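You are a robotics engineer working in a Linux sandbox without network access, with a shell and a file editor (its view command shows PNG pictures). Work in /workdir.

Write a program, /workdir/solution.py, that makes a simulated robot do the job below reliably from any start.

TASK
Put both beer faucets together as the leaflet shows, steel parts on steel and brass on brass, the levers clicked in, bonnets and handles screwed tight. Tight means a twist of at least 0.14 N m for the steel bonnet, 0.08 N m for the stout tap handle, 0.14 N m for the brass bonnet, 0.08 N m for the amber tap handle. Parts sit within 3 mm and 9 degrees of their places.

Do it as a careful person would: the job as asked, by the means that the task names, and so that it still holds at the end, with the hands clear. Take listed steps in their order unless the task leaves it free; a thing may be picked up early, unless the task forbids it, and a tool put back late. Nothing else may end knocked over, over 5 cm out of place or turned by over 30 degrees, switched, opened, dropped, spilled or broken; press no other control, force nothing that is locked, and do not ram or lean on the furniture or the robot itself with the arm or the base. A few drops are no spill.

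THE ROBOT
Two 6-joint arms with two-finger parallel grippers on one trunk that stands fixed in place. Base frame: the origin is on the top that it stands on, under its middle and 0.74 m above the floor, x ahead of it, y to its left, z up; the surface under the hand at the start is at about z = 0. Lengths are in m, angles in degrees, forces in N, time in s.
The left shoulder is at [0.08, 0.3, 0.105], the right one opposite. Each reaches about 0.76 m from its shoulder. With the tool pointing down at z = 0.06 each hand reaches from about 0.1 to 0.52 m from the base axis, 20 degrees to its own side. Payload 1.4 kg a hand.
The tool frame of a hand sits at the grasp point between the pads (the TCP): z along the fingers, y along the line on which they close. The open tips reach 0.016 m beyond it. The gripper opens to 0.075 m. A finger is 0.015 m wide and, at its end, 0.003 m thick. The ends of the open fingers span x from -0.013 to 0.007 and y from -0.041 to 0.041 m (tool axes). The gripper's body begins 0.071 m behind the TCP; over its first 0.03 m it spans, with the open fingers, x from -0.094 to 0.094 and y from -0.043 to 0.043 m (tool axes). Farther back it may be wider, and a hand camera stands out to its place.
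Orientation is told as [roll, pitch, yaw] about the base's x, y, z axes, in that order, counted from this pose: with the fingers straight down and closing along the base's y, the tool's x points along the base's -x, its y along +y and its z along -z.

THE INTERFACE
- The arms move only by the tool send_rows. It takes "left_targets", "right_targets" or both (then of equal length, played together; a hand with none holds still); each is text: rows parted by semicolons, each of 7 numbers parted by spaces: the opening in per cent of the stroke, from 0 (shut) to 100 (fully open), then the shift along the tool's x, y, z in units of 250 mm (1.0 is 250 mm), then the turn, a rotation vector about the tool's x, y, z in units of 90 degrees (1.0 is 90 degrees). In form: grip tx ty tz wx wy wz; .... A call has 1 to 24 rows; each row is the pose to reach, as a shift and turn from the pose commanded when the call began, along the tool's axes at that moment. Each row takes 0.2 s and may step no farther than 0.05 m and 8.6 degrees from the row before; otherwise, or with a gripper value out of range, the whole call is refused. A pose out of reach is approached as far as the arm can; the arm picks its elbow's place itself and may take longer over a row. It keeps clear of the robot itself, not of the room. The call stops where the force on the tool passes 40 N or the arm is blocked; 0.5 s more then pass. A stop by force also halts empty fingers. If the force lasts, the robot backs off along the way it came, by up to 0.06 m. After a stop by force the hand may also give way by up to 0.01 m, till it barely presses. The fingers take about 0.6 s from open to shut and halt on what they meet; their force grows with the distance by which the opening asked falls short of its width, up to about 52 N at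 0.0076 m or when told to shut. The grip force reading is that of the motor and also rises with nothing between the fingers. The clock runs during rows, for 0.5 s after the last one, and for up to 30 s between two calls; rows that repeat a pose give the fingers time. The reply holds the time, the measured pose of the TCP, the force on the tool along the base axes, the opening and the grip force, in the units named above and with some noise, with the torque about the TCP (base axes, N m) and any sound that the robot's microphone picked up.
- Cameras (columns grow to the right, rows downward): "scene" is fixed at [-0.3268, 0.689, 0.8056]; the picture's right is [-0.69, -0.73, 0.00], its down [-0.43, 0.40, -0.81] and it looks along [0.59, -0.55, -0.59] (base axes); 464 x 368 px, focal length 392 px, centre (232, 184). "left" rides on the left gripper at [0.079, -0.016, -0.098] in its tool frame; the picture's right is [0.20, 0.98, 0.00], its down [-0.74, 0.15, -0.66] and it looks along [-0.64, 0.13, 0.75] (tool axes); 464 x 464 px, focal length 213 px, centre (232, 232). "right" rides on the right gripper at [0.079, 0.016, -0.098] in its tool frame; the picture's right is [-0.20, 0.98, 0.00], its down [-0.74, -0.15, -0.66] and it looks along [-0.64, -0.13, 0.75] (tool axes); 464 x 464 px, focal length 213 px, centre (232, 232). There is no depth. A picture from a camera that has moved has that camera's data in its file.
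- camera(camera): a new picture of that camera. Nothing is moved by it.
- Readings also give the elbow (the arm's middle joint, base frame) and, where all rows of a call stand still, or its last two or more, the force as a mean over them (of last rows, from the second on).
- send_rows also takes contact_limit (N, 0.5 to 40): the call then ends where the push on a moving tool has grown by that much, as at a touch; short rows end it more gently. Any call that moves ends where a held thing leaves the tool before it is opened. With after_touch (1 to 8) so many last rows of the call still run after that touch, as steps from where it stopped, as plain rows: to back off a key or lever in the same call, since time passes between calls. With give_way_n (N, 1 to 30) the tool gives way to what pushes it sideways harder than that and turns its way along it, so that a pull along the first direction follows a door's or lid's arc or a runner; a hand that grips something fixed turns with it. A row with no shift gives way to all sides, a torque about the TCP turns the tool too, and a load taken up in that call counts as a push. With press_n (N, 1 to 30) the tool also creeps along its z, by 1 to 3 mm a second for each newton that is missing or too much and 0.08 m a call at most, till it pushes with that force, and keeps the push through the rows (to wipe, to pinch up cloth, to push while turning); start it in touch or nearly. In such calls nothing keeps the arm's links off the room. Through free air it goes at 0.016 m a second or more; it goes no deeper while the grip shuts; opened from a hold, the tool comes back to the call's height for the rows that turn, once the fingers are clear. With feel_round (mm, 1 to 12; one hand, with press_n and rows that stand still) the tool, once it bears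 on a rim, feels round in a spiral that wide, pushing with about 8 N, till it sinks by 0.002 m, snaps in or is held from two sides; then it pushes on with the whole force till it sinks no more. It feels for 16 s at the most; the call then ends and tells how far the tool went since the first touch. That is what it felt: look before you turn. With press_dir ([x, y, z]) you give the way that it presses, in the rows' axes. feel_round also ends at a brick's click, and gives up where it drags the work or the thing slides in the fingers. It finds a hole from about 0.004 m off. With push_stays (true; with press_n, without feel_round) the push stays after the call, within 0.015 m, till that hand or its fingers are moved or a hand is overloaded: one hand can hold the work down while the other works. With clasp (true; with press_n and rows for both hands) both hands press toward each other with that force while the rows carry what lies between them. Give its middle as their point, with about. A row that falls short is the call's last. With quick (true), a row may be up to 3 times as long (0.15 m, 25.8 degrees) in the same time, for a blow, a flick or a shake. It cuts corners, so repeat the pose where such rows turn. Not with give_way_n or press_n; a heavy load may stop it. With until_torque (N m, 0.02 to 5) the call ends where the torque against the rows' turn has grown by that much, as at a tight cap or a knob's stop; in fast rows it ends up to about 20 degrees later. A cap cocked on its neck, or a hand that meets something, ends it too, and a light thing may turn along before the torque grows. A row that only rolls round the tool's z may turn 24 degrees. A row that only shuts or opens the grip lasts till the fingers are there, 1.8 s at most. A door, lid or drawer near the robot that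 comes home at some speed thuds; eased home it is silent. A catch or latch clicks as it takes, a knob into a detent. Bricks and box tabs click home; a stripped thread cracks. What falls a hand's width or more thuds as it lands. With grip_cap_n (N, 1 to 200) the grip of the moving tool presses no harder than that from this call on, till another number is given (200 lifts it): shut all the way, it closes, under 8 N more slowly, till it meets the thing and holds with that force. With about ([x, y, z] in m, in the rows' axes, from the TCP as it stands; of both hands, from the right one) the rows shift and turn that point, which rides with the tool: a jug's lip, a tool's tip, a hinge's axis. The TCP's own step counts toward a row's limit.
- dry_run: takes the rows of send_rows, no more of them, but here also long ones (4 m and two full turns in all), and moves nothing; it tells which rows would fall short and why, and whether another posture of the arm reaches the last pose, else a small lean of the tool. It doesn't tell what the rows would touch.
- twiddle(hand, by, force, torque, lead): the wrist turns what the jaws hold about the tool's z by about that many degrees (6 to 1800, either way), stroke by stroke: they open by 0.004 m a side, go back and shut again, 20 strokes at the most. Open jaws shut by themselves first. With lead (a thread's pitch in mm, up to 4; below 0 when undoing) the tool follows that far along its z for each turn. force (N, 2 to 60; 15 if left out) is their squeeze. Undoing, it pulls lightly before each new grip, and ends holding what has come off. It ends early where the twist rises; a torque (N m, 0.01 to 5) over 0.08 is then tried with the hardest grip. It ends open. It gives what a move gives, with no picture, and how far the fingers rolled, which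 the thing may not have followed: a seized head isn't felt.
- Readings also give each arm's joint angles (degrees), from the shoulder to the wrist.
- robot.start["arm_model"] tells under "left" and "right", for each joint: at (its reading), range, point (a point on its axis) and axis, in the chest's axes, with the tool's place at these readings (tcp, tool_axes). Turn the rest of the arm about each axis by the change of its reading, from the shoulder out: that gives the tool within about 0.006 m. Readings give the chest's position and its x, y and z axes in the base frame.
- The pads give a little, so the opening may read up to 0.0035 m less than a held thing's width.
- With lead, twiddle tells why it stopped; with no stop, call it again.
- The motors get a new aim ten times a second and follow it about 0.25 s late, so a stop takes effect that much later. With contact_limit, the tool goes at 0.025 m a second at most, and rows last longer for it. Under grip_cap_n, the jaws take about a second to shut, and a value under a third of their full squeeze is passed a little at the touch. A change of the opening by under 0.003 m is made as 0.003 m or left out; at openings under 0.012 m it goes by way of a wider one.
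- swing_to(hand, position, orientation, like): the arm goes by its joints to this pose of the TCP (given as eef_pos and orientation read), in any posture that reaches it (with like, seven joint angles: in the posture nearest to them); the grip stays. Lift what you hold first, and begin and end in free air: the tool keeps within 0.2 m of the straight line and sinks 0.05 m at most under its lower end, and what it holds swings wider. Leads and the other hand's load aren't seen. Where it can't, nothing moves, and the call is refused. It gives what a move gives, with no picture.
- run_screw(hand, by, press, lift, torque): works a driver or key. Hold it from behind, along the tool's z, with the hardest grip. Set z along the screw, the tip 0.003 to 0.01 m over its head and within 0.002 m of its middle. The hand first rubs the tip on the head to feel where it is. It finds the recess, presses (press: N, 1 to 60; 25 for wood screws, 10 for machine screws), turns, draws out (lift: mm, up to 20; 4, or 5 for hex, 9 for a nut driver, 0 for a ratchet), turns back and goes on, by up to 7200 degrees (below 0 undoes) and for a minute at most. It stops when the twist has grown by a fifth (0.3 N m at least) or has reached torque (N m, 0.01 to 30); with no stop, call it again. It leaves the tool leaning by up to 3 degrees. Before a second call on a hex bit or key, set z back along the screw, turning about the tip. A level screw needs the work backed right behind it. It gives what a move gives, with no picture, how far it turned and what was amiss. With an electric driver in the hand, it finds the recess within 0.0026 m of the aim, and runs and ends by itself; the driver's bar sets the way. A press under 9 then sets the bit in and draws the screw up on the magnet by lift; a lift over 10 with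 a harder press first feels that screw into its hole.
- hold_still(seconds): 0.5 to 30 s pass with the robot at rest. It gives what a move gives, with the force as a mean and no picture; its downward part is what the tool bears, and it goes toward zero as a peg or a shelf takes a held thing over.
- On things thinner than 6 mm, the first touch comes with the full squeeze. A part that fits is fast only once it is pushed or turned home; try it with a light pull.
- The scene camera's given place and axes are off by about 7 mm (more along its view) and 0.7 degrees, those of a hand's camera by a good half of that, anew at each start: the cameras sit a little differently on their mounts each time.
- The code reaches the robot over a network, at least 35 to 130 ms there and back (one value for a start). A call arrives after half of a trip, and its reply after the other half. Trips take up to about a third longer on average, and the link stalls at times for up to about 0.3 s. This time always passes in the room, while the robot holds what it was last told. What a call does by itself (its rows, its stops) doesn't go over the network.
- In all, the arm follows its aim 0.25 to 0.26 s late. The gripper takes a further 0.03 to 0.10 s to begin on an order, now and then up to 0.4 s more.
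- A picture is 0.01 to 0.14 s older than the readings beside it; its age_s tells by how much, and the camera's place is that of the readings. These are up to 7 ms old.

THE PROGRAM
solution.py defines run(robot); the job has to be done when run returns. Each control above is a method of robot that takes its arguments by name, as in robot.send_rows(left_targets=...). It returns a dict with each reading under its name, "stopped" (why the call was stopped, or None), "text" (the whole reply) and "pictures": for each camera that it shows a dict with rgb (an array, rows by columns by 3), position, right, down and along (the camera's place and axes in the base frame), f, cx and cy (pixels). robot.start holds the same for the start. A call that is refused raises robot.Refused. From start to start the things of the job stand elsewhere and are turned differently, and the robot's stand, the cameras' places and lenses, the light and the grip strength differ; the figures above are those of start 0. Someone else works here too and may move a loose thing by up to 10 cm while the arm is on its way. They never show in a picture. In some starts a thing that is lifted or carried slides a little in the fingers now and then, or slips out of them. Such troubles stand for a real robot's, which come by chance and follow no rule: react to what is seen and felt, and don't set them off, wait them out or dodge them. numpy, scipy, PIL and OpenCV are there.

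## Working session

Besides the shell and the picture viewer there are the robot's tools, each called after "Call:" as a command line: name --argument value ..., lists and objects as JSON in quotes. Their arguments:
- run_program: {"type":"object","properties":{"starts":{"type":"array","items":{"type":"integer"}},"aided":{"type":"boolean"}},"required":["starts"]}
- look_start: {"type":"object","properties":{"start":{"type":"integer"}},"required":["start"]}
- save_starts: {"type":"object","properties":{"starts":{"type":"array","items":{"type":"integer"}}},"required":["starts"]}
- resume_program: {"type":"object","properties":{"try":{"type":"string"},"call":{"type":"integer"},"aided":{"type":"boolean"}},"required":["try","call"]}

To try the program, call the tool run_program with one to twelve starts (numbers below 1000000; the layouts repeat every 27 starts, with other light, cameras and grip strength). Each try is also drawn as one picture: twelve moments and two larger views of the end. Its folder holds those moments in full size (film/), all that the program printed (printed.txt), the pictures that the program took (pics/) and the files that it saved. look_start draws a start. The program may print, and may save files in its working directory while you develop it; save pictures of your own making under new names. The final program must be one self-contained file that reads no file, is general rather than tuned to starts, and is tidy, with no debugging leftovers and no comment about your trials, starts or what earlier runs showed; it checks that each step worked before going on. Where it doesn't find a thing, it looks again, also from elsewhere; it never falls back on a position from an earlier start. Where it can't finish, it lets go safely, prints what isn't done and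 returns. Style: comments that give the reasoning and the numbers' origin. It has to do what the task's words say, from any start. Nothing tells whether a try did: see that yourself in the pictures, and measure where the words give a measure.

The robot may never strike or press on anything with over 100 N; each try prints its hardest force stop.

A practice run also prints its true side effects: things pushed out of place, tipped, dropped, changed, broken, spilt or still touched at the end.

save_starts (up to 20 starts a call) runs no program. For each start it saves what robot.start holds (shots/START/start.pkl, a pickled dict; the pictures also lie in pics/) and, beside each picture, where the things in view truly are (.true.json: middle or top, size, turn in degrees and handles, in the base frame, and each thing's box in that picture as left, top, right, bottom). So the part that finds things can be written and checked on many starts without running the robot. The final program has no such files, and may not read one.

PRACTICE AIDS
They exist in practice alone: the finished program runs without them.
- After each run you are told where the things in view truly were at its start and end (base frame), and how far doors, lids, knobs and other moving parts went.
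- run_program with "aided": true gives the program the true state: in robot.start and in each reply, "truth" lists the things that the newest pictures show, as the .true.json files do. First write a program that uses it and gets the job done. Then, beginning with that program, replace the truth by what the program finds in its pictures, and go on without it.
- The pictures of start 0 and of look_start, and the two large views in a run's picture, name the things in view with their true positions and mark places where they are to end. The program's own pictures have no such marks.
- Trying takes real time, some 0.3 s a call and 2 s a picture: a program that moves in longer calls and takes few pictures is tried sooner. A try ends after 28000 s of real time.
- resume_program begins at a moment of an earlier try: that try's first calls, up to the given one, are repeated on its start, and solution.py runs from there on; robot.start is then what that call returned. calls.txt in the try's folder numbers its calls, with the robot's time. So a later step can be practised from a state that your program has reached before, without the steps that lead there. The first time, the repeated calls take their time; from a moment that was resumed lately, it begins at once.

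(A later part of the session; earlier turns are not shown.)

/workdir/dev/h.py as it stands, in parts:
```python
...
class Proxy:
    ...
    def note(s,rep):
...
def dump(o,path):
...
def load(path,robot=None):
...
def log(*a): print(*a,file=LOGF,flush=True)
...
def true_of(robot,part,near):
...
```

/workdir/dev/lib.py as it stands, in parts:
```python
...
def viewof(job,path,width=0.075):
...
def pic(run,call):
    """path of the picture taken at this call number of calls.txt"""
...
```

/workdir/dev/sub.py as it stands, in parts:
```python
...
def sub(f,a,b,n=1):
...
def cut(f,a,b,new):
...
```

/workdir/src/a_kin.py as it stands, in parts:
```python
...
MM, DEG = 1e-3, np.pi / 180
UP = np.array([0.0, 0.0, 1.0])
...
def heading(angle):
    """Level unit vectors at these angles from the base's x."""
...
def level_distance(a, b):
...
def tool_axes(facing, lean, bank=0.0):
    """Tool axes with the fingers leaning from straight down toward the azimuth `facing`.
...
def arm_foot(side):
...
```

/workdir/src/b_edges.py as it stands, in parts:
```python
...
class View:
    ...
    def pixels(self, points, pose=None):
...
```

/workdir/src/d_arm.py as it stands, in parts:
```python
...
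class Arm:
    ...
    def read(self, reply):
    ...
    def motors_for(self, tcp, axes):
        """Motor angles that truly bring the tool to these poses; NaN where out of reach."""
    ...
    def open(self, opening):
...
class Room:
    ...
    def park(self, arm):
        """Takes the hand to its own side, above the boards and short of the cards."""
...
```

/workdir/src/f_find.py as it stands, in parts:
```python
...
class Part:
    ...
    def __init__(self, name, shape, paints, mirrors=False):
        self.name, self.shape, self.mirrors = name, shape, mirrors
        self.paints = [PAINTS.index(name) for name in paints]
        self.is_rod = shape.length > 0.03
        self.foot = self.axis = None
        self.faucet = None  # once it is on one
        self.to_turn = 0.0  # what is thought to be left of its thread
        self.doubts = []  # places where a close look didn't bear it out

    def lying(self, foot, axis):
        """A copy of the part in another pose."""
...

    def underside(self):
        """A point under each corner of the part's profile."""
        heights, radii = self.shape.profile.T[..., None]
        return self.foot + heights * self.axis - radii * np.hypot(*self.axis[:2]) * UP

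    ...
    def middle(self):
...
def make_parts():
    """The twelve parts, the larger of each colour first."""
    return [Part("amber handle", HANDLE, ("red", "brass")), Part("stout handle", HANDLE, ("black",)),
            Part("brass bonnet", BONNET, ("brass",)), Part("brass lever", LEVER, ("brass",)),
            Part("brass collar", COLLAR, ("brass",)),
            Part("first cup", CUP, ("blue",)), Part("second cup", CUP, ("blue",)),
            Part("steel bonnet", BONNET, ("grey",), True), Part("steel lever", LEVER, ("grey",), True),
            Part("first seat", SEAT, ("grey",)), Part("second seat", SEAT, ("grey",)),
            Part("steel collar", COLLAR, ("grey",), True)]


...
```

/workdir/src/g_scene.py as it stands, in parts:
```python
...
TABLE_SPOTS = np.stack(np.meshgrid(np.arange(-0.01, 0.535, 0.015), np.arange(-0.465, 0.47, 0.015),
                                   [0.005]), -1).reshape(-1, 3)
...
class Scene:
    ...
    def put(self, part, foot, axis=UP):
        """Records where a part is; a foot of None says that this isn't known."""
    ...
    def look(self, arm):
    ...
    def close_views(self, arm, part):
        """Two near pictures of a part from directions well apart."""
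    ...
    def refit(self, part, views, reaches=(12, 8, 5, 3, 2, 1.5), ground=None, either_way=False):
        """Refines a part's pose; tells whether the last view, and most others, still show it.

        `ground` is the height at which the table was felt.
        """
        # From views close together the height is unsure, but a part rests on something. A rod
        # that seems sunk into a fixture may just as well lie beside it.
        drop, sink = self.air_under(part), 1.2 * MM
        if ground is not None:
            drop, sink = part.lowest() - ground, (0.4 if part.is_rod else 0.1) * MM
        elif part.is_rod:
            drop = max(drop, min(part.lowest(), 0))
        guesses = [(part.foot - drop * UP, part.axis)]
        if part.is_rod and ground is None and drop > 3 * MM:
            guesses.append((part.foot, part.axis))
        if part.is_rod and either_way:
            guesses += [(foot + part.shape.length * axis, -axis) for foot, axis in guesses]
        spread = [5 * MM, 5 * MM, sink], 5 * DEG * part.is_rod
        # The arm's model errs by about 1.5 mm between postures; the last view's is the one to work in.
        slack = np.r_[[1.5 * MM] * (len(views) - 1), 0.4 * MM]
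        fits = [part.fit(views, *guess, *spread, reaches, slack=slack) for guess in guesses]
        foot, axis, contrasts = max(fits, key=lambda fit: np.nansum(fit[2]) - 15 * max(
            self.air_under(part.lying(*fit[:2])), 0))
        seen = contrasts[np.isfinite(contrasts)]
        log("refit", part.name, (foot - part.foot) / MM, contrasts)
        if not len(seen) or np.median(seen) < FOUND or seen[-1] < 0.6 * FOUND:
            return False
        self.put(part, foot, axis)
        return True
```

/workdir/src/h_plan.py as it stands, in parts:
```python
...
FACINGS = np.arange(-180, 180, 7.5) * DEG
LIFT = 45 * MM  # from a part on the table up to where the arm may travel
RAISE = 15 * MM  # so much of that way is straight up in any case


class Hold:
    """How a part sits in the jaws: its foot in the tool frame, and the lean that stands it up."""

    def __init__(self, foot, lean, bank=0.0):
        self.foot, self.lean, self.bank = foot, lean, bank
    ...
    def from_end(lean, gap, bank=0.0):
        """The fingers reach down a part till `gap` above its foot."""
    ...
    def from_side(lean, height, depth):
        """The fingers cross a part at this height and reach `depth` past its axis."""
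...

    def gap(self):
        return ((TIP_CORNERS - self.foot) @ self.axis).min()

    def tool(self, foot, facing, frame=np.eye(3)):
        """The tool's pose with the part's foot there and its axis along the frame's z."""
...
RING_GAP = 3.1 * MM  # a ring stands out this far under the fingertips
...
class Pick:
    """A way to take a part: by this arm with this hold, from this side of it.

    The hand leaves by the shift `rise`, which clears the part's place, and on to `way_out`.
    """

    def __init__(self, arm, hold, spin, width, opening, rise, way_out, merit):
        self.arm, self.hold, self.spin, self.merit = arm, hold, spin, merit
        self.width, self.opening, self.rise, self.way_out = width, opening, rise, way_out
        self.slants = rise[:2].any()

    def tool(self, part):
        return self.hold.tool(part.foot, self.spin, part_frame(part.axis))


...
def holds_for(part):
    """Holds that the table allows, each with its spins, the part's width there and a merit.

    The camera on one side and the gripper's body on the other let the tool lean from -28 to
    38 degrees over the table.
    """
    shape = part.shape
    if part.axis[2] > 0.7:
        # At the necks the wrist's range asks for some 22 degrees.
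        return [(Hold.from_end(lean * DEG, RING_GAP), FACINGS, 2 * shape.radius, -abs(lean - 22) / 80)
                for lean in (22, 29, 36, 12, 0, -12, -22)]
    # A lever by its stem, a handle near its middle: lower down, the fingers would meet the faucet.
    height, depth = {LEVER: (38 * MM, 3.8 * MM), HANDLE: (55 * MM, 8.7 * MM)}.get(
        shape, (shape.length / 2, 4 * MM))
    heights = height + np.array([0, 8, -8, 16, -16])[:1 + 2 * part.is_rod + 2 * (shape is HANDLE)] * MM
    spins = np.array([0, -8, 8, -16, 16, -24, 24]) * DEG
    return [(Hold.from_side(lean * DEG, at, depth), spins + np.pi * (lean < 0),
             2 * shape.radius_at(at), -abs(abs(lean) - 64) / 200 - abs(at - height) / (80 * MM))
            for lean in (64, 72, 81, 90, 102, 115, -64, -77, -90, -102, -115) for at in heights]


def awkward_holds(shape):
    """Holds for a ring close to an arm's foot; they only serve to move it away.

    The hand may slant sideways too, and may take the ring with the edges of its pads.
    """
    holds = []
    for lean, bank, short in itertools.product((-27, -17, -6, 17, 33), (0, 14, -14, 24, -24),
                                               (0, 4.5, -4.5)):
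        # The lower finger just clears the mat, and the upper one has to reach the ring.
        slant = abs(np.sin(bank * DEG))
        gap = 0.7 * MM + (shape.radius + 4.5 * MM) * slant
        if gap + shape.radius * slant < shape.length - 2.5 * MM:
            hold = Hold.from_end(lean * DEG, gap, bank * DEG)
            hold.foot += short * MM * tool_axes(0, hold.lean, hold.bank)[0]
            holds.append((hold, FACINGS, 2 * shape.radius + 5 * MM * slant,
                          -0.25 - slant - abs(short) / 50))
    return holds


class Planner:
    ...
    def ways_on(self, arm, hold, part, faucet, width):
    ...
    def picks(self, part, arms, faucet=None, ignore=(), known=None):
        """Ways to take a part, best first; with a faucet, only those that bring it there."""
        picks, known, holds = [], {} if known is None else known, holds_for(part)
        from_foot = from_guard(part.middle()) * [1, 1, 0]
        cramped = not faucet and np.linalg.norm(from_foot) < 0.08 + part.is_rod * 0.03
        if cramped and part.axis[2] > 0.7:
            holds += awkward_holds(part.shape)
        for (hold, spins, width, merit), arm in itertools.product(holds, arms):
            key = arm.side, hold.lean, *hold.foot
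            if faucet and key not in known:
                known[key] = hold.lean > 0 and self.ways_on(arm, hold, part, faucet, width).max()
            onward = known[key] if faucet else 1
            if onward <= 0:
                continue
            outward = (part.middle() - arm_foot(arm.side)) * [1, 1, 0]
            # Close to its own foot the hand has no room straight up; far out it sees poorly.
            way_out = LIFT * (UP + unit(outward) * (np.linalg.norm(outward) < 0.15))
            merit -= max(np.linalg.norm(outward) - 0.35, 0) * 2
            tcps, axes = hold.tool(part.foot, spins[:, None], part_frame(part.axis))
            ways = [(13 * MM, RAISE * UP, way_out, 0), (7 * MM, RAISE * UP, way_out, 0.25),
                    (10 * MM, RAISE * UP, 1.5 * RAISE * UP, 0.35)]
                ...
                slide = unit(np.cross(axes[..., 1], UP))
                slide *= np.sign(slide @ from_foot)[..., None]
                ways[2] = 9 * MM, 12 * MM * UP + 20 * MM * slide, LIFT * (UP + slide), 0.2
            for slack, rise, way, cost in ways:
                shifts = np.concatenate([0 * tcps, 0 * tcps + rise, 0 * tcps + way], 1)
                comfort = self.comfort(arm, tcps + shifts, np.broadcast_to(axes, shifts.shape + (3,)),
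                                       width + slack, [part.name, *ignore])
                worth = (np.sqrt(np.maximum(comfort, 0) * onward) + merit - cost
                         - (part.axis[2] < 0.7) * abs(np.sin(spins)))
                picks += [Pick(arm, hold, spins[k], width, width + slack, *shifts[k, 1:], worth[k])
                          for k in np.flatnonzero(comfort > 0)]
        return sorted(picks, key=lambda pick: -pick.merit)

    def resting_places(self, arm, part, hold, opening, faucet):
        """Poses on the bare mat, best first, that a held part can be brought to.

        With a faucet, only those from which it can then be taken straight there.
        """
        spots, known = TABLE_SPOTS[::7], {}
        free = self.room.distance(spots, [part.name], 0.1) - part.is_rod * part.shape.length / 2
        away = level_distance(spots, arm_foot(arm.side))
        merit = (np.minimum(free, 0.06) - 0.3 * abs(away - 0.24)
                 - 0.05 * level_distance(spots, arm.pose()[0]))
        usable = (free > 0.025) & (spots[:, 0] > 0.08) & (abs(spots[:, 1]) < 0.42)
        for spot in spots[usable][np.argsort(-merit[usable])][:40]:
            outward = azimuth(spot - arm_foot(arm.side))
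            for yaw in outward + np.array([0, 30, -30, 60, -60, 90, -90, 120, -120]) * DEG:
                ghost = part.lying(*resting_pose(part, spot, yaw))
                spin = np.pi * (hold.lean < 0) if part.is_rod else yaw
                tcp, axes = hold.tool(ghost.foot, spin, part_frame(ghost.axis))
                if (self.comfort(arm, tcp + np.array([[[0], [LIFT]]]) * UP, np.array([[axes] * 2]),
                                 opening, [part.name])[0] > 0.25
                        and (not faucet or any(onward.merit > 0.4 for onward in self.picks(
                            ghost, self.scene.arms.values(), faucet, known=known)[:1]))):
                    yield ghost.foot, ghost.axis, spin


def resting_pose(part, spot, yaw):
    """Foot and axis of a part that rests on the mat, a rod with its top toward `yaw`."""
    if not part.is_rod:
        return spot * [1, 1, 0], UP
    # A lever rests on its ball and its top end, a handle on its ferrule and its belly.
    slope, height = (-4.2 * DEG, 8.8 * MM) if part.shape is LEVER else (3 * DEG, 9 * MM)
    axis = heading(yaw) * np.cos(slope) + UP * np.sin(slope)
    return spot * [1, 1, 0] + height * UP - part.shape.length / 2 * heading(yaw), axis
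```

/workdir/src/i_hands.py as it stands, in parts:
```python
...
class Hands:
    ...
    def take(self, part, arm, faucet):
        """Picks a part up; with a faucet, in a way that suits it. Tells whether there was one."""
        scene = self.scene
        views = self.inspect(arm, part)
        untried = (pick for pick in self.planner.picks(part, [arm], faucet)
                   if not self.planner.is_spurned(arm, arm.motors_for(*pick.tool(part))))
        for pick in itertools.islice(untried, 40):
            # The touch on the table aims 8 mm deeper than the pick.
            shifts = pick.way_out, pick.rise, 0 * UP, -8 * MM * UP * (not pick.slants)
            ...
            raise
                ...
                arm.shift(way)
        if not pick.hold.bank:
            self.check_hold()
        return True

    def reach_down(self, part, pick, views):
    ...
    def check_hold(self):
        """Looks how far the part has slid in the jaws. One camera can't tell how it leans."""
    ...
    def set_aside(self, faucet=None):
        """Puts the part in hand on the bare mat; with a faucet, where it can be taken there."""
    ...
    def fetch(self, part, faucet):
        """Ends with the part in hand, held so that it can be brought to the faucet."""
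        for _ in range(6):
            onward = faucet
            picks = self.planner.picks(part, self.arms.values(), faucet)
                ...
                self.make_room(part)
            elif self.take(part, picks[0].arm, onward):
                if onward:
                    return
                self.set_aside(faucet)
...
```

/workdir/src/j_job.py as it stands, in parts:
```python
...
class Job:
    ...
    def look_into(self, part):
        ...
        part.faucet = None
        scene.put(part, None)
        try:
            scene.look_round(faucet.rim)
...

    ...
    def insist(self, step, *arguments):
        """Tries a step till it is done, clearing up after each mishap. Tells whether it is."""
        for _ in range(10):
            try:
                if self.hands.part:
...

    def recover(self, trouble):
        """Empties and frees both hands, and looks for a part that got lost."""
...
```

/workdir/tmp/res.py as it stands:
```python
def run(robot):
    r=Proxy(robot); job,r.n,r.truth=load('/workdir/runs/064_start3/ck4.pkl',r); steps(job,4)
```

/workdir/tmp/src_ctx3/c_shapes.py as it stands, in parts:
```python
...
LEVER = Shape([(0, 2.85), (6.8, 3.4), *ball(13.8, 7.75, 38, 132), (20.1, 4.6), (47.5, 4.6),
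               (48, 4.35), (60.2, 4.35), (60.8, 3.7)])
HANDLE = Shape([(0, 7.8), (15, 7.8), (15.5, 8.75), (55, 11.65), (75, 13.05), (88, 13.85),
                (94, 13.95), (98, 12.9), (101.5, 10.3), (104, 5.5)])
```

```bash
cd /workdir && cat dev/r1.py dev/res.sh dev/mk.sh dev/lib.py dev/sub.py; tail -60 runs/072_start32/log.txt | cut -c1-220; grep -E "^.*(seat|cup) [0-9]" runs/072_start32/log.txt | head
```

```text
import traceback
STEPS=[(k,i) for k in('seat','lever','cup','bonnet','collar','handle') for i in(0,1)]
def h_hold(h,view,hold,tag='hold'):
    r=h.scene.robot; f,a=hold.part_pose(h.arm); mid=f+a*h.part.shape.length/2; t=true_of(r,h.part,mid); name=f'{r.n:04d}_{tag}'
    overlay(view,[(h.part.shape,*h.hold.part_pose(h.arm)),(h.part.shape,f,a)],name,*((120,2) if h.part.is_rod else (40,6)))
    v=copy.copy(view); v.rgb=v.rgb.astype(np.uint8); dump((v,h.part,h.hold,hold,h.arm.pose(),t),name+'.pkl')
    if t: log('  true',tag,(mid-t['centre'])/MM,'tilt %.0f/%d'%(np.arccos(a[2])/DEG,t['tilt']))
def h_over(job,faucet):
    h=job.hands; h_hold(h,job.scene.look(h.arm),h.hold,'over')
class Halt(BaseException): pass
def h_straight(job,part,views,f,a):
    r=job.scene.robot; t=true_of(r,part,part.middle())
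    for k,v in enumerate(views): overlay(v,[(part.shape,part.foot,UP),(part.shape,f,a)],f'{r.n:04d}_straight{k}',120,2)
    if t: log('  true straight',t['centre'],t['tilt'],t['yaw'])
def h_watch(h,views,hold):
    r=h.scene.robot; f,a=hold.part_pose(h.arm); mid=f+a*h.part.shape.length/2; t=true_of(r,h.part,mid); name=f'{r.n:04d}_watch'
    for k,v in enumerate(views): overlay(v,[(h.part.shape,*h.hold.part_pose(h.arm)),(h.part.shape,f,a)],name+str(k),120,2)
    vs=[v.showing(v.rgb.astype(np.uint8)) for v in views]; dump((vs,h.part,h.hold,hold,h.arm.pose(),t),name+'.pkl')
    if t: log('  true watch',(mid-t['centre'])/MM,'tilt %.0f/%d'%(np.arccos(a[2])/DEG,t['tilt']))
def h_mishap(job,trouble):
    r=job.scene.robot; log('MISHAP',r.n,trouble,'|',' < '.join(f.name for f in traceback.extract_tb(trouble.__traceback__)[::-1][:4]),''.join(job.arms[1].heard[-3:]+job.arms[-1].heard[-3:]))
    if not isinstance(trouble,Trouble): log(traceback.format_exc()); print('EXC',repr(trouble))
    dump((job,r.n,r.truth),f'mis{r.n}.pkl'); MIS.append(r.n)
    if len(MIS)>=6 and r.n-MIS[-4]<900: raise Halt
MIS=[]
def rel(job,part):
    r=job.scene.robot; T={t['name']:t for t in r.seen}; h=T.get(TN.get(part.name,part.name)); l=T.get(part.faucet.metal+' lever')
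    return h and (l and round(h['yaw']-l['yaw'])%360,h['yaw'],h['tilt'],h['centre'])
def h_twist(job,part): log('   rel',rel(job,part))
_tighten=Job.tighten
def tighten(job,part): h_twist(job,part); return _tighten(job,part)
Job.tighten=tighten
HOOKS.update(twist=h_twist,hold=h_hold,over=h_over,straight=h_straight,watch=h_watch,mishap=h_mishap)
def peek(job,arm,n):
    room=job.room; r=job.scene.robot
    for i,f in enumerate(job.faucets):
        P,E=room.viewpoints(arm,f.rim,(0.08,0.14),(0,25*DEG),20000); ok=room.in_sight(arm,P,E,f.rim+5*MM*UP); P,E=P[ok],E[ok]
        if room.visit(arm,P,unit(E-f.rim)[:,2]-np.linalg.norm(E-f.rim,axis=1)):
            v=job.scene.look(arm); v.rgb=v.rgb.astype(np.uint8); dump((v,f.rim,i<=n,job.scene.mats[arm.side]),f'peek{n}{i}.pkl')
def steps(job,first=0,last=12):
    r=job.scene.robot
    for n,(kind,i) in list(enumerate(STEPS))[first:last]:
        f=job.faucets[i]; log('=====',n,kind,f.metal,'call',r.n,'t',r.last['time'])
        if n==max(first,6): r.camera(camera='scene')
        try:
            if not job.insist(job.fit,kind,f): log('GAVE UP'); print('GAVE UP',n); return
        except Halt: return
        except Exception: traceback.print_exc(); log(traceback.format_exc()); return
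        p=job.part_for(kind,f); a=min(job.arms.values(),key=lambda a:level_distance(a.pose()[0],f.rim)); snap(a.look(),f'{r.n:04d}_done'); t=true_of(r,p,p.middle())
        if t: log('  done',t['centre'],t['tilt'],(p.middle()-t['centre'])/MM)
        dump((job,r.n,r.truth),f'ck{n+1}.pkl'); log('CK',n+1,r.n)
    if last<12: return
    for f in job.faucets: job.insist(job.finish,f)
    for a in job.arms.values(): job.room.park(a)
    log('END',r.n,r.last['time'])
def run(robot):
    job=Job(Proxy(robot)); job.look_over(); job.scene.calibration.sightings=[]; r=job.scene.robot
    dump((job,r.n,r.truth),'ck0.pkl'); log('CK',0,r.n,[p.name for p in job.scene.parts if p.foot is None]); steps(job)
#!/bin/bash
# res.sh TRY N [extra file]: build a solution that resumes from checkpoint N of that try
cd /workdir; cat > tmp/res.py <<EOT
def run(robot):
    r=Proxy(robot); job,r.n,r.truth=load('/workdir/runs/$1/ck$2.pkl',r); steps(job,$2)
EOT
dev/mk.sh dev/r1.py tmp/res.py $3; grep "^CK $2 " runs/$1/log.txt
#!/bin/bash
cd /workdir; cat src/*.py dev/h.py "$@" > solution.py
import glob,sys
sys.path.insert(0,'/workdir/dev')
for _f in sorted(glob.glob('/workdir/src/*.py'))+['/workdir/dev/h.py']: exec(compile(open(_f).read(),_f,'exec'))
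import plot
if 'Job' not in globals():
    class Job: pass
def use(f): exec(compile(open('/workdir/dev/'+f).read().split('\nif __name__')[0].split('\n',1)[1],f,'exec'),globals())
def ld(k,name='sur'):
    job,n,truth=load(f'/workdir/ck/{name}_{k}.pkl'); job.truth=truth
    for v in getattr(job,'views',[]): v.rgb=v.rgb.astype(np.float32)
    return job
import json
def viewof(job,path,width=0.075):
    sc=job.scene; d=json.load(open(path[:-4]+'.json')); d['rgb']=cv2.imread(path)[...,::-1]; v=View(d); side=1 if 'left' in os.path.basename(path) else -1
    p,a=camera_mount(side); ax=v.axes@a.T; v.motors=inverse(side,v.place-ax@p,ax); v.side=side; v.trail=np.zeros(6); v.opening=width
    v.postures={s:(v.motors if s==side else o.motors,width) for s,o in sc.arms.items()}
    return sc.prepare(v)
def panel(v,part,name,half=30,z=6):
    c=v.pixels(part.middle()); M=np.array([[z,0,z*(half-c[0])],[0,z,z*(half-c[1])]]); out=[]
    for im in (v.rgb[...,::-1],np.dstack([255*part.share(v.paints)*(1-0.5*v.blocked)]*3)):
        im=cv2.warpAffine(im.astype(np.float32),M,(2*half*z,)*2,flags=cv2.INTER_CUBIC).clip(0,255).astype(np.uint8).copy(); axes=axes_about(part.axis); e=part.outline(v,part.foot,axes).moved(part.foot,axes)
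        for a in v.pixels(e.points)@M[:,:2].T+M[:,2]: cv2.circle(im,tuple((a*16).astype(int)),14,(0,0,255),-1,cv2.LINE_AA,4)
        out.append(im)
    return np.vstack(out)
def pic(run,call):
    """path of the picture taken at this call number of calls.txt"""
    C=[int(l.split()[0]) for l in open(f'{run}/calls.txt') if 'camera' in l]
    P=[p for p in sorted(glob.glob(f'{run}/pics/*.png'),key=lambda p:int(os.path.basename(p).split('_')[0])) if not os.path.basename(p).startswith('000')]
    return P[len(P)-len(C)+C.index(call)]
def _p(f): return '/workdir/'+(f if '.' in f else f'src/{f}.py')
def sub(f,a,b,n=1):
    f=_p(f); s=open(f).read(); assert a in s,(f,a); open(f,'w').write(s.replace(a,b) if n==0 else s.replace(a,b,n))
def cut(f,a,b,new):
    f=_p(f); s=open(f).read(); i=s.index(a); j=s.index(b,i) if b else len(s); open(f,'w').write(s[:i]+new+s[j:])
===== 7 bonnet brass call 788 t 1478.3
brass bonnet left lean -12 merit 0.33 aside
refit brass bonnet [-1.52  0.11 -1.72] [0.72 0.27]
refit brass bonnet [ 0.81 -0.14  1.01] [0.72 0.27 0.49]
felt 0.2 seen 1.5
refit brass bonnet [-0.13  0.17  0.01] [0.72 0.26 0.49]
reached [-0.25  0.11 -0.05] False False
hold [-0.75  0.    0.04] [0.5]
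  true hold [ 5.07 -2.14  0.57] tilt 1/1
brass bonnet left lean 22 merit 0.95 
refit brass bonnet [-0.91 -0.84  0.95] [0.72 0.68]
refit brass bonnet [-0.29 -0.22  0.08] [0.72 0.69 0.73]
felt 0.6 seen 1.0
refit brass bonnet [0.26 0.07 0.01] [0.72 0.68 0.73]
reached [-0.33 -0.05 -0.07] False False
MISHAP 837 the left hand was stopped: stopped in row 6 (left hand): the held thing left the tool; the commanded pose is now the measured one | trace < glide < shift < take 
MISHAP 837 the brass bonnet slipped out | check_grip < get_free < recover 
find brass bonnet 0.55 [308.5  420.86  -0.12] [0. 0. 1.]
brass bonnet left lean 22 merit 0.95 
refit brass bonnet [-0.86 -1.64  0.72] [0.71 0.68]
refit brass bonnet [ 0.21 -0.86  1.05] [0.71 0.67 0.72]
felt 0.7 seen 1.7
refit brass bonnet [0.17 0.24 0.04] [0.72 0.68 0.72]
reached [-0.54  0.23 -0.33] False False
hold [-0.89  0.    0.15] [0.68]
  true hold [ 7.09 -3.17  0.26] tilt 1/179
  true over [ 3.27 -2.16  0.1 ] tilt 0/180
sink [0. 0.] [-0.31  0.08 12.49]
sink [0. 0.] [-0.27 -0.1   2.85]
shake [-0.72  0.89  2.72]
sink [1.8 0. ] [-0.12  0.22  2.28]
shake [-0.32  0.64  2.64]
sink [-1.8  0. ] [-0.27  0.07  2.87]
shake [-0.77  0.37  2.55]
sink [0.  1.8] [-0.14  1.15  2.39]
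shake [-0.55  1.57  2.61]
sink [ 0.  -1.8] [-0.18 -0.68  2.46]
shake [-0.54 -0.39  2.56]
MISHAP 903 the brass bonnet sticks on the lever | lower < place < fit < insist 
brass bonnet left lean 22 merit 0.95 
refit brass bonnet [-0.86 -0.76  1.07] [0.72 0.72]
refit brass bonnet [-0.31  0.37  0.39] [0.72 0.72 0.73]
felt 0.2 seen 1.5
refit brass bonnet [0.74 0.39 0.03] [0.72 0.72 0.72]
reached [-0.15  0.17  0.43] False False
hold [-0.59  0.   -0.07] [0.71]
  true hold [ 6.66 -2.11  0.6 ] tilt 1/180
  true over [ 3.93 -2.21  0.23] tilt 0/179
sink [0. 0.] [-0.06  0.11 10.08]
sink [0. 0.] [0.26 0.23 2.96]
shake [-0.17  0.47  2.87]
sink [1.8 0. ] [0.38 0.27 2.39]
shake [-0.01  0.54  2.6 ]
sink [-1.8  0. ] [0.2  0.39 2.88]
shake [-0.29  0.51  2.72]
sink [0.  1.8] [0.33 1.09 2.62]
shake [-0.06  1.25  2.79]
sink [ 0.  -1.8] [ 0.38 -0.94  2.69]
shake [-0.42 -0.04  2.78]
MISHAP 960 the brass bonnet sticks on the lever | lower < place < fit < insist 
find first cup 0.62 [357.92 155.79   1.04] [-0.  0.  1.]
find second cup 0.57 [ 112.1  -232.08    0.63] [-0.  0.  1.]
find first seat 0.63 [  48.13 -144.1     1.1 ] [-0. -0.  1.]
find second seat 0.55 [83.49 98.98  1.65] [0. 0. 1.]
seat 0.28095087
seat 0.43136716
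cup 0.663235294117647
cup 0.5691176470588235
```

```bash
cd /workdir && cat dev/h.py | head -80; grep -n "camera" runs/072_start32/calls.txt | awk '$1>785' | cut -c1-100; ls runs/072_start32/pics | tail -30; grep -B3 -A8 "MISHAP 387" runs/072_start32/log.txt | cut -c1-200
```

```text
# ---------------- dev harness (not part of the final program) ----------------
import pickle,os,time,sys
np.set_printoptions(precision=2,suppress=True,linewidth=200)
VERBOSE=False
class Proxy:
    def __init__(s,robot):
        s.r=robot; s.start=robot.start; s.Refused=robot.Refused; s.n=0; s.truth={}; s.last=robot.start; s.log=[]; s.note(robot.start)
    def note(s,rep):
        if 'time' in rep: s.last=rep
        s.seen=rep.get('truth') or []
        if isinstance(s.seen,dict): s.seen=s.seen.get('things',[])
        for t in s.seen:
            L=s.truth.setdefault(t['name'],[]); two=t['name'] in('lever seat','bearing cup','drying board')
            if not two: L[:]=[t]; continue
            d=[np.linalg.norm(np.array(o['centre'])-t['centre']) for o in L]
            if d and min(d)<0.01: L[int(np.argmin(d))]=t
            else: L.append(t)
    def __getattr__(s,name):
        f=getattr(s.r,name)
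        def call(**k):
            s.n+=1; rep=f(**k); s.note(rep)
            if name=='dry_run' and 'short' in rep['text'] and VERBOSE: print('DRY',rep['text'][:260],len(str(k).split(';')),str(k).split(';')[-1])
            return rep
        return call
class P_(pickle.Pickler):
    def persistent_id(s,o):
        if isinstance(o,Proxy): return 'robot'
        if isinstance(o,Shape): return next(n for n in('SEAT','CUP','COLLAR','BONNET','LEVER','HANDLE') if globals()[n].length==o.length)
        if isinstance(o,type) and globals().get(o.__name__) is o and o.__name__!='Rotation': return o.__name__
        return None
def dump(o,path):
    with open(path,'wb') as f: P_(f).dump(o)
def load(path,robot=None):
    class U(pickle.Unpickler):
        def persistent_load(s,k): return robot if k=='robot' else globals()[k]
    with open(path,'rb') as f: o=U(f).load()
    if os.path.getmtime(path)<1798370172 and isinstance(o,tuple) and hasattr(o[0],'scene'):
        G=globals(); keep=G['JOINT_GIVE'],G['JOINT_FALL']; q=np.random.default_rng(0).uniform([0,-10,70,30,50,-90],[90,50,130,85,130,90],(300,6))*DEG
        for a in o[0].scene.arms.values():
            G['JOINT_GIVE'],G['JOINT_FALL']=np.array([0,.052,.105,.28,.88,0] if '/070_' in path else [0,.045,.11,.48,1,0])*DEG,0; old=sag(a.side,q)*(1+a.errors[GIVE]); G['JOINT_GIVE'],G['JOINT_FALL']=keep; new=sag(a.side,q)
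            for j in range(1,5): k,c=np.polyfit(new[:,j],old[:,j],1); a.errors[ZEROS][j]+=c; a.errors[GIVE][j]=k-1
    if isinstance(o,tuple) and hasattr(o[0],'scene'):
        for p in o[0].scene.parts: p.to_turn=getattr(p,'to_turn',0)
    return o
def startno(): return os.path.basename(os.getcwd()).split('start')[-1]
def checkpoint(job,name):
    r=job.scene.robot; job.scene.calibration.sightings=[]; dump((job,r.n,r.truth),f'/workdir/ck/{name}_{startno()}.pkl'); print('CK',name,os.path.basename(os.getcwd()),'call',r.n,'t',r.last['time'])
def restore(robot,name):
    r=Proxy(robot); job,r.n,r.truth=load(f'/workdir/ck/{name}_{startno()}.pkl',r); return job
def snap(view,name): cv2.imwrite(name+'.png',view.rgb[...,::-1].astype(np.uint8))

def log(*a): print(*a,file=LOGF,flush=True)
LOGF=open('log.txt','w') if 'start' in os.path.basename(os.getcwd()) else sys.stdout
HOOKS={}
def hook(name,*a):
    if name in HOOKS: HOOKS[name](*a)
TN={'amber handle':'amber tap handle','stout handle':'stout tap handle','first cup':'bearing cup','second cup':'bearing cup','first seat':'lever seat','second seat':'lever seat'}
def true_of(robot,part,near):
    L=[t for t in robot.seen if t['name']==TN.get(part.name,part.name)]
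    return min(L,key=lambda t:np.linalg.norm(t['centre']-near)) if L else None
def overlay(v,items,name,half=40,z=6):
    c=v.pixels(items[0][1]+items[0][2]*min(items[0][0].length/2,0.03))
    M=np.array([[z,0,z*(half-c[0])],[0,z,z*(half-c[1])]]); im=cv2.warpAffine(v.rgb,M,(2*half*z,)*2,flags=cv2.INTER_CUBIC).clip(0,255).astype(np.uint8)[...,::-1].copy()
    for (shape,place,axis),col in zip(items,[(0,0,255),(0,255,0),(255,255,0)]):
        axes=axes_about(axis); e=shape.edges((v.place-place)@axes,1.5*MM).moved(place,axes)
        for a in v.pixels(e.points)@M[:,:2].T+M[:,2]: cv2.circle(im,tuple((a*16).astype(int)),14,col,-1,cv2.LINE_AA,4)
    cv2.imwrite(name+'.png',im)
8:8 6.6 s camera
78:78 114.2 s camera
81:81 119.1 s camera
86:86 127.9 s camera
89:89 129.8 s camera
93:93 137.4 s camera
96:96 141.9 s camera
99:99 145.9 s camera
788:788 1478.7 s camera
793:793 1488.0 s camera
796:796 1492.7 s camera
802:802 1499.3 s camera
810:810 1516.6 s camera
822:822 1534.9 s camera
825:825 1538.8 s camera
830:830 1543.8 s camera
843:843 1566.6 s camera
846:846 1569.4 s camera
849:849 1572.8 s camera
852:852 1576.3 s camera
855:855 1579.7 s camera
858:858 1582.7 s camera
861:861 1586.3 s camera
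864:864 1591.8 s camera
870:870 1599.2 s camera
880:880 1620.1 s camera
885:885 1626.2 s camera
918:918 1696.5 s camera
921:921 1699.6 s camera
926:926 1704.3 s camera
937:937 1727.4 s camera
942:942 1733.7 s camera
891_left.json
891_left.png
905_left.json
905_left.png
908_left.json
908_left.png
911_left.json
911_left.png
914_left.json
914_left.png
917_left.json
917_left.png
920_left.json
920_left.png
923_left.json
923_left.png
926_left.json
926_left.png
932_left.json
932_left.png
942_left.json
942_left.png
947_left.json
947_left.png
981_left.json
981_left.png
984_left.json
984_left.png
989_left.json
989_left.png
felt 0.2 seen 1.4
refit brass lever [0.26 0.13 0.22] [0.63 0.84 0.8 ]
reached [0.12 0.14 0.13] False False
MISHAP 387 the left hand was stopped: stopped in row 1 (left hand): the held thing left the tool; the commanded pose is now the measured one | trace < glide < shift < take 
MISHAP 387 the brass lever slipped out | check_grip < get_free < recover 
refit brass bonnet [1.03 0.46 1.72] [0.78 0.65 0.7  0.32]
find brass lever 0.64 [195.   366.43  10.18] [ 0.96 -0.25 -0.07]
brass lever left lean 81 merit 0.90 
refit brass lever [ 0.81  0.27 -1.9 ] [0.78 0.74]
refit brass lever [-0.67 -1.29  0.29] [0.78 0.74 0.87]
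felt -0.0 seen -0.1
refit brass lever [-0.02  0.07  0.03] [0.78 0.74 0.87]
reached [-0.34 -0.15 -0.05] False False
```

```bash
cd /workdir && cat dev/mm.py dev/crop.py dev/st.py; ls start0 start0/pics; ls shots
```

```text
import sys,cv2,numpy as np
n=int(sys.argv[1]); side=int(sys.argv[2]); ims=[]
for f in sys.argv[3:]:
    im=cv2.resize(cv2.imread(f),(side,side),interpolation=cv2.INTER_AREA); cv2.putText(im,'/'.join(f.split('/')[-2:])[:-4].replace('start',''),(3,12),0,0.42,(255,255,0),1); ims.append(im)
ims+=[0*ims[0]]*(-len(ims)%n)
cv2.imwrite('/workdir/tmp/m.png',np.vstack([np.hstack(ims[k:k+n]) for k in range(0,len(ims),n)]))
# crop.py rundir x y z [n] [from to]: nearest views of a point (by told camera poses)
import sys,glob,json,cv2,numpy as np
d=sys.argv[1]; P=np.array(sys.argv[2:5],float)/1e3; n=int(sys.argv[5]) if len(sys.argv)>5 else 6; lo,hi=map(int,sys.argv[6:8]) if len(sys.argv)>7 else (0,9999); L=[]
for f in glob.glob(d+'/pics/*t.json'):
    if not lo<=int(f.split('/')[-1].split('_')[0])<=hi: continue
    j=json.load(open(f)); j=j.get('camera',j) if isinstance(j.get('camera'),dict) else j
    v=P-j['position']; z=v@j['along']; u=232+213*np.array([v@j['right'],v@j['down']])/z
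    if z>0 and (u>25).all() and u[0]<440 and u[1]<300: L.append((np.linalg.norm(v),f,u,z))
ims=[]
for _,f,u,z in sorted(L,key=lambda a:a[0])[:n]:
    s=320/(213*0.13/z); im=cv2.warpAffine(cv2.imread(f[:-4]+'png'),np.array([[s,0,160-s*u[0]],[0,s,160-s*u[1]]]),(320,320),flags=cv2.INTER_CUBIC); cv2.putText(im,f.split('/')[-1][:-5],(3,12),0,0.45,(255,255,0)); ims.append(im)
ims+=[0*ims[0]]*(-len(ims)%4)
cv2.imwrite('/workdir/tmp/m.png',np.vstack([np.hstack(ims[k:k+4]) for k in range(0,len(ims),4)]))
import sys; exec(open('/workdir/dev/lib.py').read())
def show(job,truth):
    for p in job.scene.parts:
        T=truth.get(TN.get(p.name,p.name),[])
        if p.foot is None: print(p.name,None,[t['centre'] for t in T]); continue
        t=min(T,key=lambda t:np.linalg.norm(t['centre']-p.middle())) if T else None
        print(p.name,p.middle()/MM,'ax',p.axis,'low %.1f'%(p.lowest()/MM),t and (p.middle()-t['centre'])/MM,t and t['tilt'])
if __name__=='__main__':
    job,n,truth=load(sys.argv[1]); show(job,truth); print([f.rim/MM for f in job.faucets])
start0:
pics

start0/pics:
000_left.json
000_left.png
000_right.json
000_right.png
000_scene.json
000_scene.png
0
1
10
11
12
13
2
3
4
5
6
8
9
```

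```bash
cd /workdir && cat > tmp/a.py <<'EOF'
exec(open('/workdir/dev/lib.py').read())
run='runs/072_start32'
ims=[]
def crop(v,P,half=22*MM,n=300):
    c=v.pixels(P); z=n/2/(half/np.linalg.norm(P-v.place)*v.f); M=np.array([[z,0,n/2-z*c[0]],[0,z,n/2-z*c[1]]])
    return cv2.warpAffine(v.rgb[...,::-1].astype(np.float32),M,(n,n),flags=cv2.INTER_CUBIC).clip(0,255).astype(np.uint8).copy()
job,n,truth=load(run+'/mis837.pkl')
job7,_,_=load(run+'/ck7.pkl')
b=[p for p in job7.scene.parts if p.name=='brass bonnet'][0]
print(b.foot)
for call in (793,796,802): ims.append(crop(viewof(job,pic(run,call)),b.middle(),30*MM))
P=np.array([308.5,420.9,8.5])*MM
for call in (861,864,870): ims.append(crop(viewof(job,pic(run,call)),P,30*MM))
cv2.imwrite('tmp/m.png',np.vstack([np.hstack(ims[:3]),np.hstack(ims[3:])]))
EOF
python3 tmp/a.py
```

```text
[0.15 0.27 0.  ]
```

View /workdir/tmp/m.png

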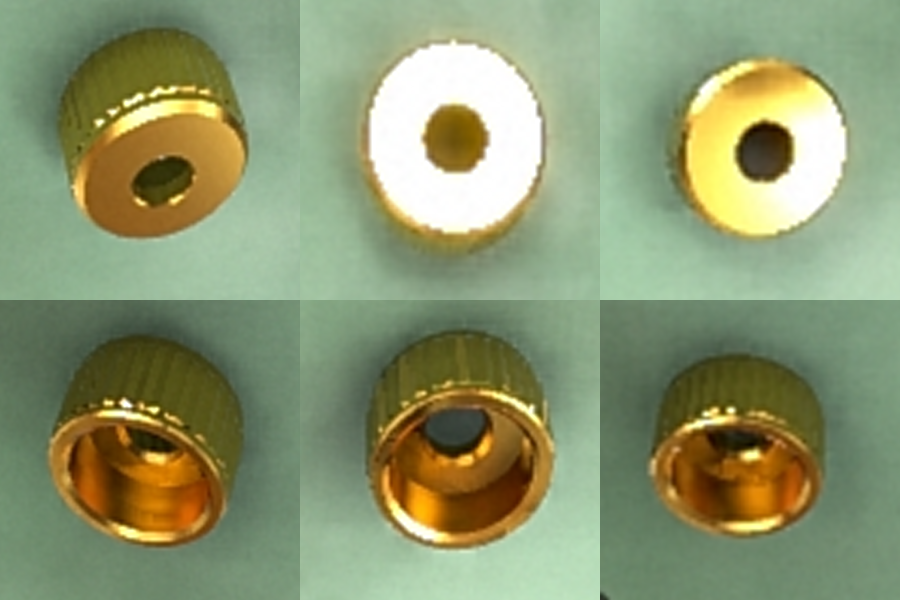

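```bash
cd /workdir && cp -r src tmp/src_ctx12 && cat > tmp/e.py <<'EOF'
exec(open('dev/sub.py').read())
sub('f_find','''        self.faucet = None  # once it is on one
''','''        self.inverted = False  # of a standing ring: what serves as its foot is really its top
        self.faucet = None  # once it is on one
''')
sub('f_find','''    def underside(self):''','''    def stands(self):
        return self.axis[2] > 0.7

    def needs_tipping(self):
        return not self.is_rod and (self.inverted or not self.stands())

    def underside(self):''')
sub('h_plan','''RAISE = 15 * MM  # so much of that way is straight up in any case
''','''RAISE = 15 * MM  # so much of that way is straight up in any case
# To tip a ring, the hand takes it leaning as far one way as the table allows and sets it down
# leaning as far the other way. That makes some 77 degrees, and it falls the rest; a bonnet needs
# the most, 66. These are the holds' leans before and after: from its head onto its side, and from
# there onto its foot.
ONTO_SIDE, ONTO_FOOT = {42: -125, -32: 135}, {57: 42, -47: -32}
''')
sub('h_plan','''    def gap(self):''','''    def tipped(self, shape, lean):
        """The same grip, reckoned with the part turned about its middle to another lean."""
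        return Hold(self.foot + shape.length / 2 * (self.axis - tool_axes(0, lean)[2]), lean)

    def gap(self):''')
sub('h_plan','''    The hand leaves by the shift `rise`, which clears the part's place, and on to `way_out`.
    """

    def __init__(self, arm, hold, spin, width, opening, rise, way_out, merit):
        self.arm, self.hold, self.spin, self.merit = arm, hold, spin, merit
''','''    The hand leaves by the shift `rise`, which clears the part's place, and on to `way_out`.
    A ring that is to be tipped is set down with the lean `tips_to`.
    """

    def __init__(self, arm, hold, spin, width, opening, rise, way_out, merit, tips_to):
        self.arm, self.hold, self.spin, self.merit, self.tips_to = arm, hold, spin, merit, tips_to
''')
sub('h_plan','''    if part.axis[2] > 0.7:
        # At the necks''','''    if part.stands():
        # At the necks''')
sub('h_plan','''    spins = np.array([0, -8, 8, -16, 16, -24, 24]) * DEG
    return [(Hold.from_side(lean * DEG, at, depth), spins + np.pi * (lean < 0),''','''    return [(Hold.from_side(lean * DEG, at, depth), ROLLS + np.pi * (lean < 0),''')
sub('h_plan','''LIFT = 45 * MM''','''ROLLS = np.array([0, -8, 8, -16, 16, -24, 24]) * DEG  # round a part that lies
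LIFT = 45 * MM''')
sub('h_plan','''def awkward_holds(shape):''','''def tipping_holds(part, leans):
    gap = max(RING_GAP, part.shape.length - 11 * MM)
    return [(Hold.from_end(lean * DEG, gap), FACINGS if part.stands() else ROLLS + np.pi * (lean < 0),
             2 * part.shape.radius, 0) for lean in leans]


def awkward_holds(shape):''')
sub('h_plan','''        """Ways to take a part, best first; with a faucet, only those that bring it there."""
        picks, known, holds = [], {} if known is None else known, holds_for(part)
''','''        """Ways to take a part, best first; with a faucet, only those that bring it nearer to that."""
        tips = (ONTO_SIDE if part.stands() else ONTO_FOOT) if faucet and part.needs_tipping() else {}
        holds = tipping_holds(part, tips) if tips else holds_for(part)
        picks, known = [], {} if known is None else known
''')
sub('h_plan','''        if cramped and part.axis[2] > 0.7:''','''        if cramped and part.stands():''')
sub('h_plan','''            if faucet and key not in known:
                known[key] = hold.lean > 0 and self.ways_on(arm, hold, part, faucet, width).max()
            onward = known[key] if faucet else 1
''','''            if faucet and not tips and key not in known:
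                known[key] = hold.lean > 0 and self.ways_on(arm, hold, part, faucet, width).max()
            onward = known[key] if faucet and not tips else 1
''')
sub('h_plan','''                         - (part.axis[2] < 0.7) * abs(np.sin(spins)))
                picks += [Pick(arm, hold, spins[k], width, width + slack, *shifts[k, 1:], worth[k])
                          for k in np.flatnonzero(comfort > 0)]''','''                         - (not part.stands()) * abs(np.sin(spins)))
                picks += [Pick(arm, hold, spins[k], width, width + slack, *shifts[k, 1:], worth[k],
                               tips.get(round(hold.lean / DEG))) for k in np.flatnonzero(comfort > 0)]''')
sub('h_plan','''        spots, known = TABLE_SPOTS[::7], {}
''','''        spots, known, lies = TABLE_SPOTS[::7], {}, part.is_rod or abs(hold.lean) > 50 * DEG
''')
sub('h_plan','''                ghost = part.lying(*resting_pose(part, spot, yaw))
                spin = np.pi * (hold.lean < 0) if part.is_rod else yaw
''','''                ghost = part.lying(*(lying_pose(part.shape, spot, yaw) if lies else (spot * [1, 1, 0], UP)))
                spin = np.pi * (hold.lean < 0) if lies else yaw
''')
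sub('h_plan','''np.array([0, 30, -30, 60, -60, 90, -90, 120, -120]) * DEG''','''np.array([0, 30, -30, 60, -60, 90, -90, 120, -120, 150, -150, 180]) * DEG''')
cut('h_plan','def resting_pose',None,'')
s=open('src/h_plan.py').read().rstrip()+'\n'; open('src/h_plan.py','w').write(s)
open('src/c_shapes.py','a').write('''

def lying_pose(shape, spot, yaw):
    """Foot and axis of a part that lies on the mat with its top toward `yaw`."""
    # A lever rests on its ball and its top end, a handle on its ferrule and its belly.
    slope, height = {LEVER: (-4.2 * DEG, 8.8 * MM), HANDLE: (3 * DEG, 9 * MM)}.get(shape, (0, shape.radius))
    axis = heading(yaw) * np.cos(slope) + UP * np.sin(slope)
    return spot * [1, 1, 0] + height * UP - shape.length / 2 * heading(yaw), axis
''')
sub('i_hands','''"""Picks a part up; with a faucet, in a way that suits it. Tells whether there was one."""''','''"""Picks a part up; with a faucet, in a way that suits it. Gives that way, if there is one."""''')
sub('i_hands','''        else:
            return False
        views.append(scene.look(arm))''','''        else:
            return None
        views.append(scene.look(arm))''')
sub('i_hands','''        scene.put(part, None)
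        for way in''','''        if pick.tips_to:
            self.note(self.hold.tipped(part.shape, pick.tips_to * DEG))
            part.inverted = False
        scene.put(part, None)
        for way in''')
sub('i_hands','''        if not pick.hold.bank:
            self.check_hold()
        return True
''','''        if not (pick.hold.bank or pick.tips_to):
            self.check_hold()
        return pick
''')
sub('i_hands','''        for _ in range(6):
            onward = faucet''','''        for _ in range(10):
            onward = faucet''')
sub('i_hands','''            elif self.take(part, picks[0].arm, onward):
                if onward:
                    return''','''            elif pick := self.take(part, picks[0].arm, onward):
                if onward and not pick.tips_to:
                    return''')
sub('g_scene','''        spread = [5 * MM, 5 * MM, sink], 5 * DEG * part.is_rod
''','''        spread = [5 * MM, 5 * MM, sink], 5 * DEG if part.is_rod else 10 * DEG * UP * (not part.stands())
''')
sub('dev/h.py',"p.to_turn=getattr(p,'to_turn',0)","p.to_turn=getattr(p,'to_turn',0); p.inverted=getattr(p,'inverted',False); p.tumbled=getattr(p,'tumbled',False)")
EOF
python3 tmp/e.py; python3 --version; grep "^CK" runs/072_start32/log.txt runs/071_start3[13]/log.txt | grep -E "CK 0"
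cat > tmp/a.py <<'EOF'
exec(open('/workdir/dev/lib.py').read())
job,n,truth=load('runs/072_start32/ck0.pkl')
sc=job.scene; pl=job.planner
for name in ('brass bonnet','steel bonnet','first seat','first cup','brass collar','steel collar'):
    p=[q for q in sc.parts if q.name==name][0]; f=job.faucets[0]; p.inverted=True
    for stage in range(2):
        t=time.time(); P=pl.picks(p,sc.arms.values(),f)
        print(name,p.foot/MM,len(P),[(k.arm.name,round(k.hold.lean/DEG),round(k.spin/DEG),round(k.merit,2)) for k in P[:3]])
        if not P: break
        k=P[0]; h=k.hold.tipped(p.shape,k.tips_to*DEG); p.inverted=False; k.arm.motors=k.arm.motors_for(*k.tool(p)); sc.put(p,None)
        r=next(pl.resting_places(k.arm,p,h,k.width+13*MM,f),None); print('   ->',r and (r[0]/MM,r[1],r[2]/DEG),'%.1f s'%(time.time()-t))
        if not r: break
        sc.put(p,r[0],r[1])
EOF
python3 tmp/a.py
```

```text
Python 3.13.15
runs/072_start32/log.txt:CK 0 196 []
runs/071_start31/log.txt:CK 0 197 []
runs/071_start33/log.txt:CK 0 191 []
brass bonnet [151.6  266.27   0.46] 22 [('left', -32, 52, np.float64(0.65)), ('left', -32, 30, np.float64(0.62)), ('left', -32, 15, np.float64(0.49))]
   -> (array([298.78, 380.79,  15.5 ]), array([ 0.73, -0.68,  0.  ]), 0.0) 0.2 s
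brass bonnet [298.78 380.79  15.5 ] 9 [('left', 57, 16, np.float64(0.53)), ('left', 57, 8, np.float64(0.45)), ('left', 57, 8, np.float64(0.35))]
   -> (array([305., 375.,   0.]), array([0., 0., 1.]), np.float64(17.02052561152001)) 0.2 s
steel bonnet [ 169.02 -287.59   -0.94] 21 [('right', -32, -75, np.float64(0.84)), ('right', -32, -75, np.float64(0.71)), ('right', -32, -82, np.float64(0.69))]
   -> (array([ 186.48, -396.63,   15.5 ]), array([-0.17, -0.98,  0.  ]), 0.0) 0.2 s
steel bonnet [ 186.48 -396.63   15.5 ] 19 [('right', 57, 0, np.float64(0.7)), ('right', 57, 8, np.float64(0.68)), ('right', 57, 16, np.float64(0.62))]
   -> (array([ 185., -405.,    0.]), array([0., 0., 1.]), np.float64(-70.03025927188969)) 0.2 s
first seat [  48.13 -144.1     1.1 ] 38 [('right', -32, -180, np.float64(0.97)), ('right', -32, 172, np.float64(0.97)), ('right', -32, -172, np.float64(0.95))]
   -> (array([ 156.66, -184.18,    8.3 ]), array([-0.37,  0.93,  0.  ]), 0.0) 0.6 s
first seat [ 156.66 -184.18    8.3 ] 9 [('left', -47, 180, np.float64(0.72)), ('left', -47, 172, np.float64(0.54)), ('left', -47, 180, np.float64(0.47))]
   -> (array([170., 180.,   0.]), array([0., 0., 1.]), np.float64(-137.489552921999)) 0.5 s
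first cup [357.92 155.79   1.04] 67 [('left', 42, -22, np.float64(1.0)), ('left', 42, -30, np.float64(1.0)), ('left', 42, -38, np.float64(0.99))]
   -> (array([393.8 , 219.63,   8.3 ]), array([0.22, 0.98, 0.  ]), 180.0) 0.2 s
first cup [393.8  219.63   8.3 ] 9 [('left', -47, 180, np.float64(0.43)), ('left', -47, 180, np.float64(0.18)), ('left', -47, 172, np.float64(0.1))]
   -> (array([395., 225.,   0.]), array([0., 0., 1.]), np.float64(-102.61932229343068)) 0.2 s
brass collar [372.32 -57.95   0.16] 75 [('right', -32, -60, np.float64(0.85)), ('right', -32, -68, np.float64(0.84)), ('right', -32, -75, np.float64(0.84))]
   -> (array([395.25, -97.  ,   8.5 ]), array([-0.04,  1.  ,  0.  ]), 0.0) 0.7 s
brass collar [395.25 -97.     8.5 ] 15 [('left', -47, 180, np.float64(0.61)), ('left', -47, 172, np.float64(0.48)), ('left', -47, 188, np.float64(0.43))]
   -> (array([395., 330.,   0.]), array([0., 0., 1.]), np.float64(-84.88268515002724)) 0.2 s
steel collar [88.77 -0.62  0.45] 9 [('right', 42, 82, np.float64(0.61)), ('left', 42, -82, np.float64(0.52)), ('right', 42, 82, np.float64(0.51))]
   -> (array([ 157.58, -186.51,    8.5 ]), array([-0.37,  0.93,  0.  ]), 180.0) 0.5 s
steel collar [ 157.58 -186.51    8.5 ] 9 [('left', -47, 180, np.float64(0.72)), ('left', -47, 172, np.float64(0.53)), ('left', -47, 180, np.float64(0.47))]
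   -> (array([245., 405.,   0.]), array([0., 0., 1.]), np.float64(89.57783868126151)) 0.3 s
```

```bash
cd /workdir && cat > tmp/e.py <<'EOF'
exec(open('dev/sub.py').read())
sub('h_plan','''                        and (not faucet or any(onward.merit > 0.4 for onward in self.picks(
                            ghost, self.scene.arms.values(), faucet, known=known)[:1]))):''','''                        and (not faucet or any(onward.merit > 0.4 for onward in self.picks(
                            ghost, [arm] if ghost.needs_tipping() else self.scene.arms.values(),
                            faucet, known=known)[:1]))):''')
EOF
python3 tmp/e.py
cat > dev/x20.py <<'EOF'
RINGS=('brass bonnet','first seat','first cup','steel collar','steel bonnet','brass collar')
def near_arm(job,p): return min(job.arms.values(),key=lambda a:level_distance(arm_foot(a.side),p.foot))
def collect(job,p,tag):
    sc=job.scene; r=sc.robot; a=near_arm(job,p); job.room.park(job.arms[-a.side]); V=sc.close_views(a,p); t=true_of(r,p,p.middle())
    for v in V: v.rgb=v.rgb.astype(np.uint8)
    dump((V,p,t,job.scene.room.solids),f'ring_{p.name.replace(" ","_")}_{tag}.pkl'); log('COLLECT',p.name,tag,t and ((p.middle()-t['centre'])/MM,t['tilt'],t['yaw']),p.axis,r.n)
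def tipall(job,names):
    h=job.hands; f=job.faucets[0]
    for name in names:
        p=[q for q in job.scene.parts if q.name==name][0]; f=job.faucets[int(p.foot[1]<0)]
        try:
            collect(job,p,'up'); p.inverted=True
            for k in range(5):
                if not p.needs_tipping(): break
                P=job.planner.picks(p,job.arms.values(),f); on=f
                if not P or P[0].merit<.15: P=job.planner.picks(p,job.arms.values()); on=None
                log(name,P[0].arm.name,'lean %.0f merit %.2f'%(P[0].hold.lean/DEG,P[0].merit),on and 'tip')
                pick=h.take(p,P[0].arm,on)
                if pick:
                    h.set_aside(f)
                    if pick.tips_to: collect(job,p,'down' if p.stands() else 'side')
        except Exception as e:
            log('MISHAP',repr(e),traceback.format_exc()); print(name,repr(e)); job.recover(e)
    dump((job,job.scene.robot.n,job.scene.robot.truth),'ck0.pkl'); log('CK',0,job.scene.robot.n)
def steps(job,first=0): tipall(job,RINGS)
EOF
dev/res.sh 072_start32 0 dev/x20.py
```

```text
CK 0 196 []
```

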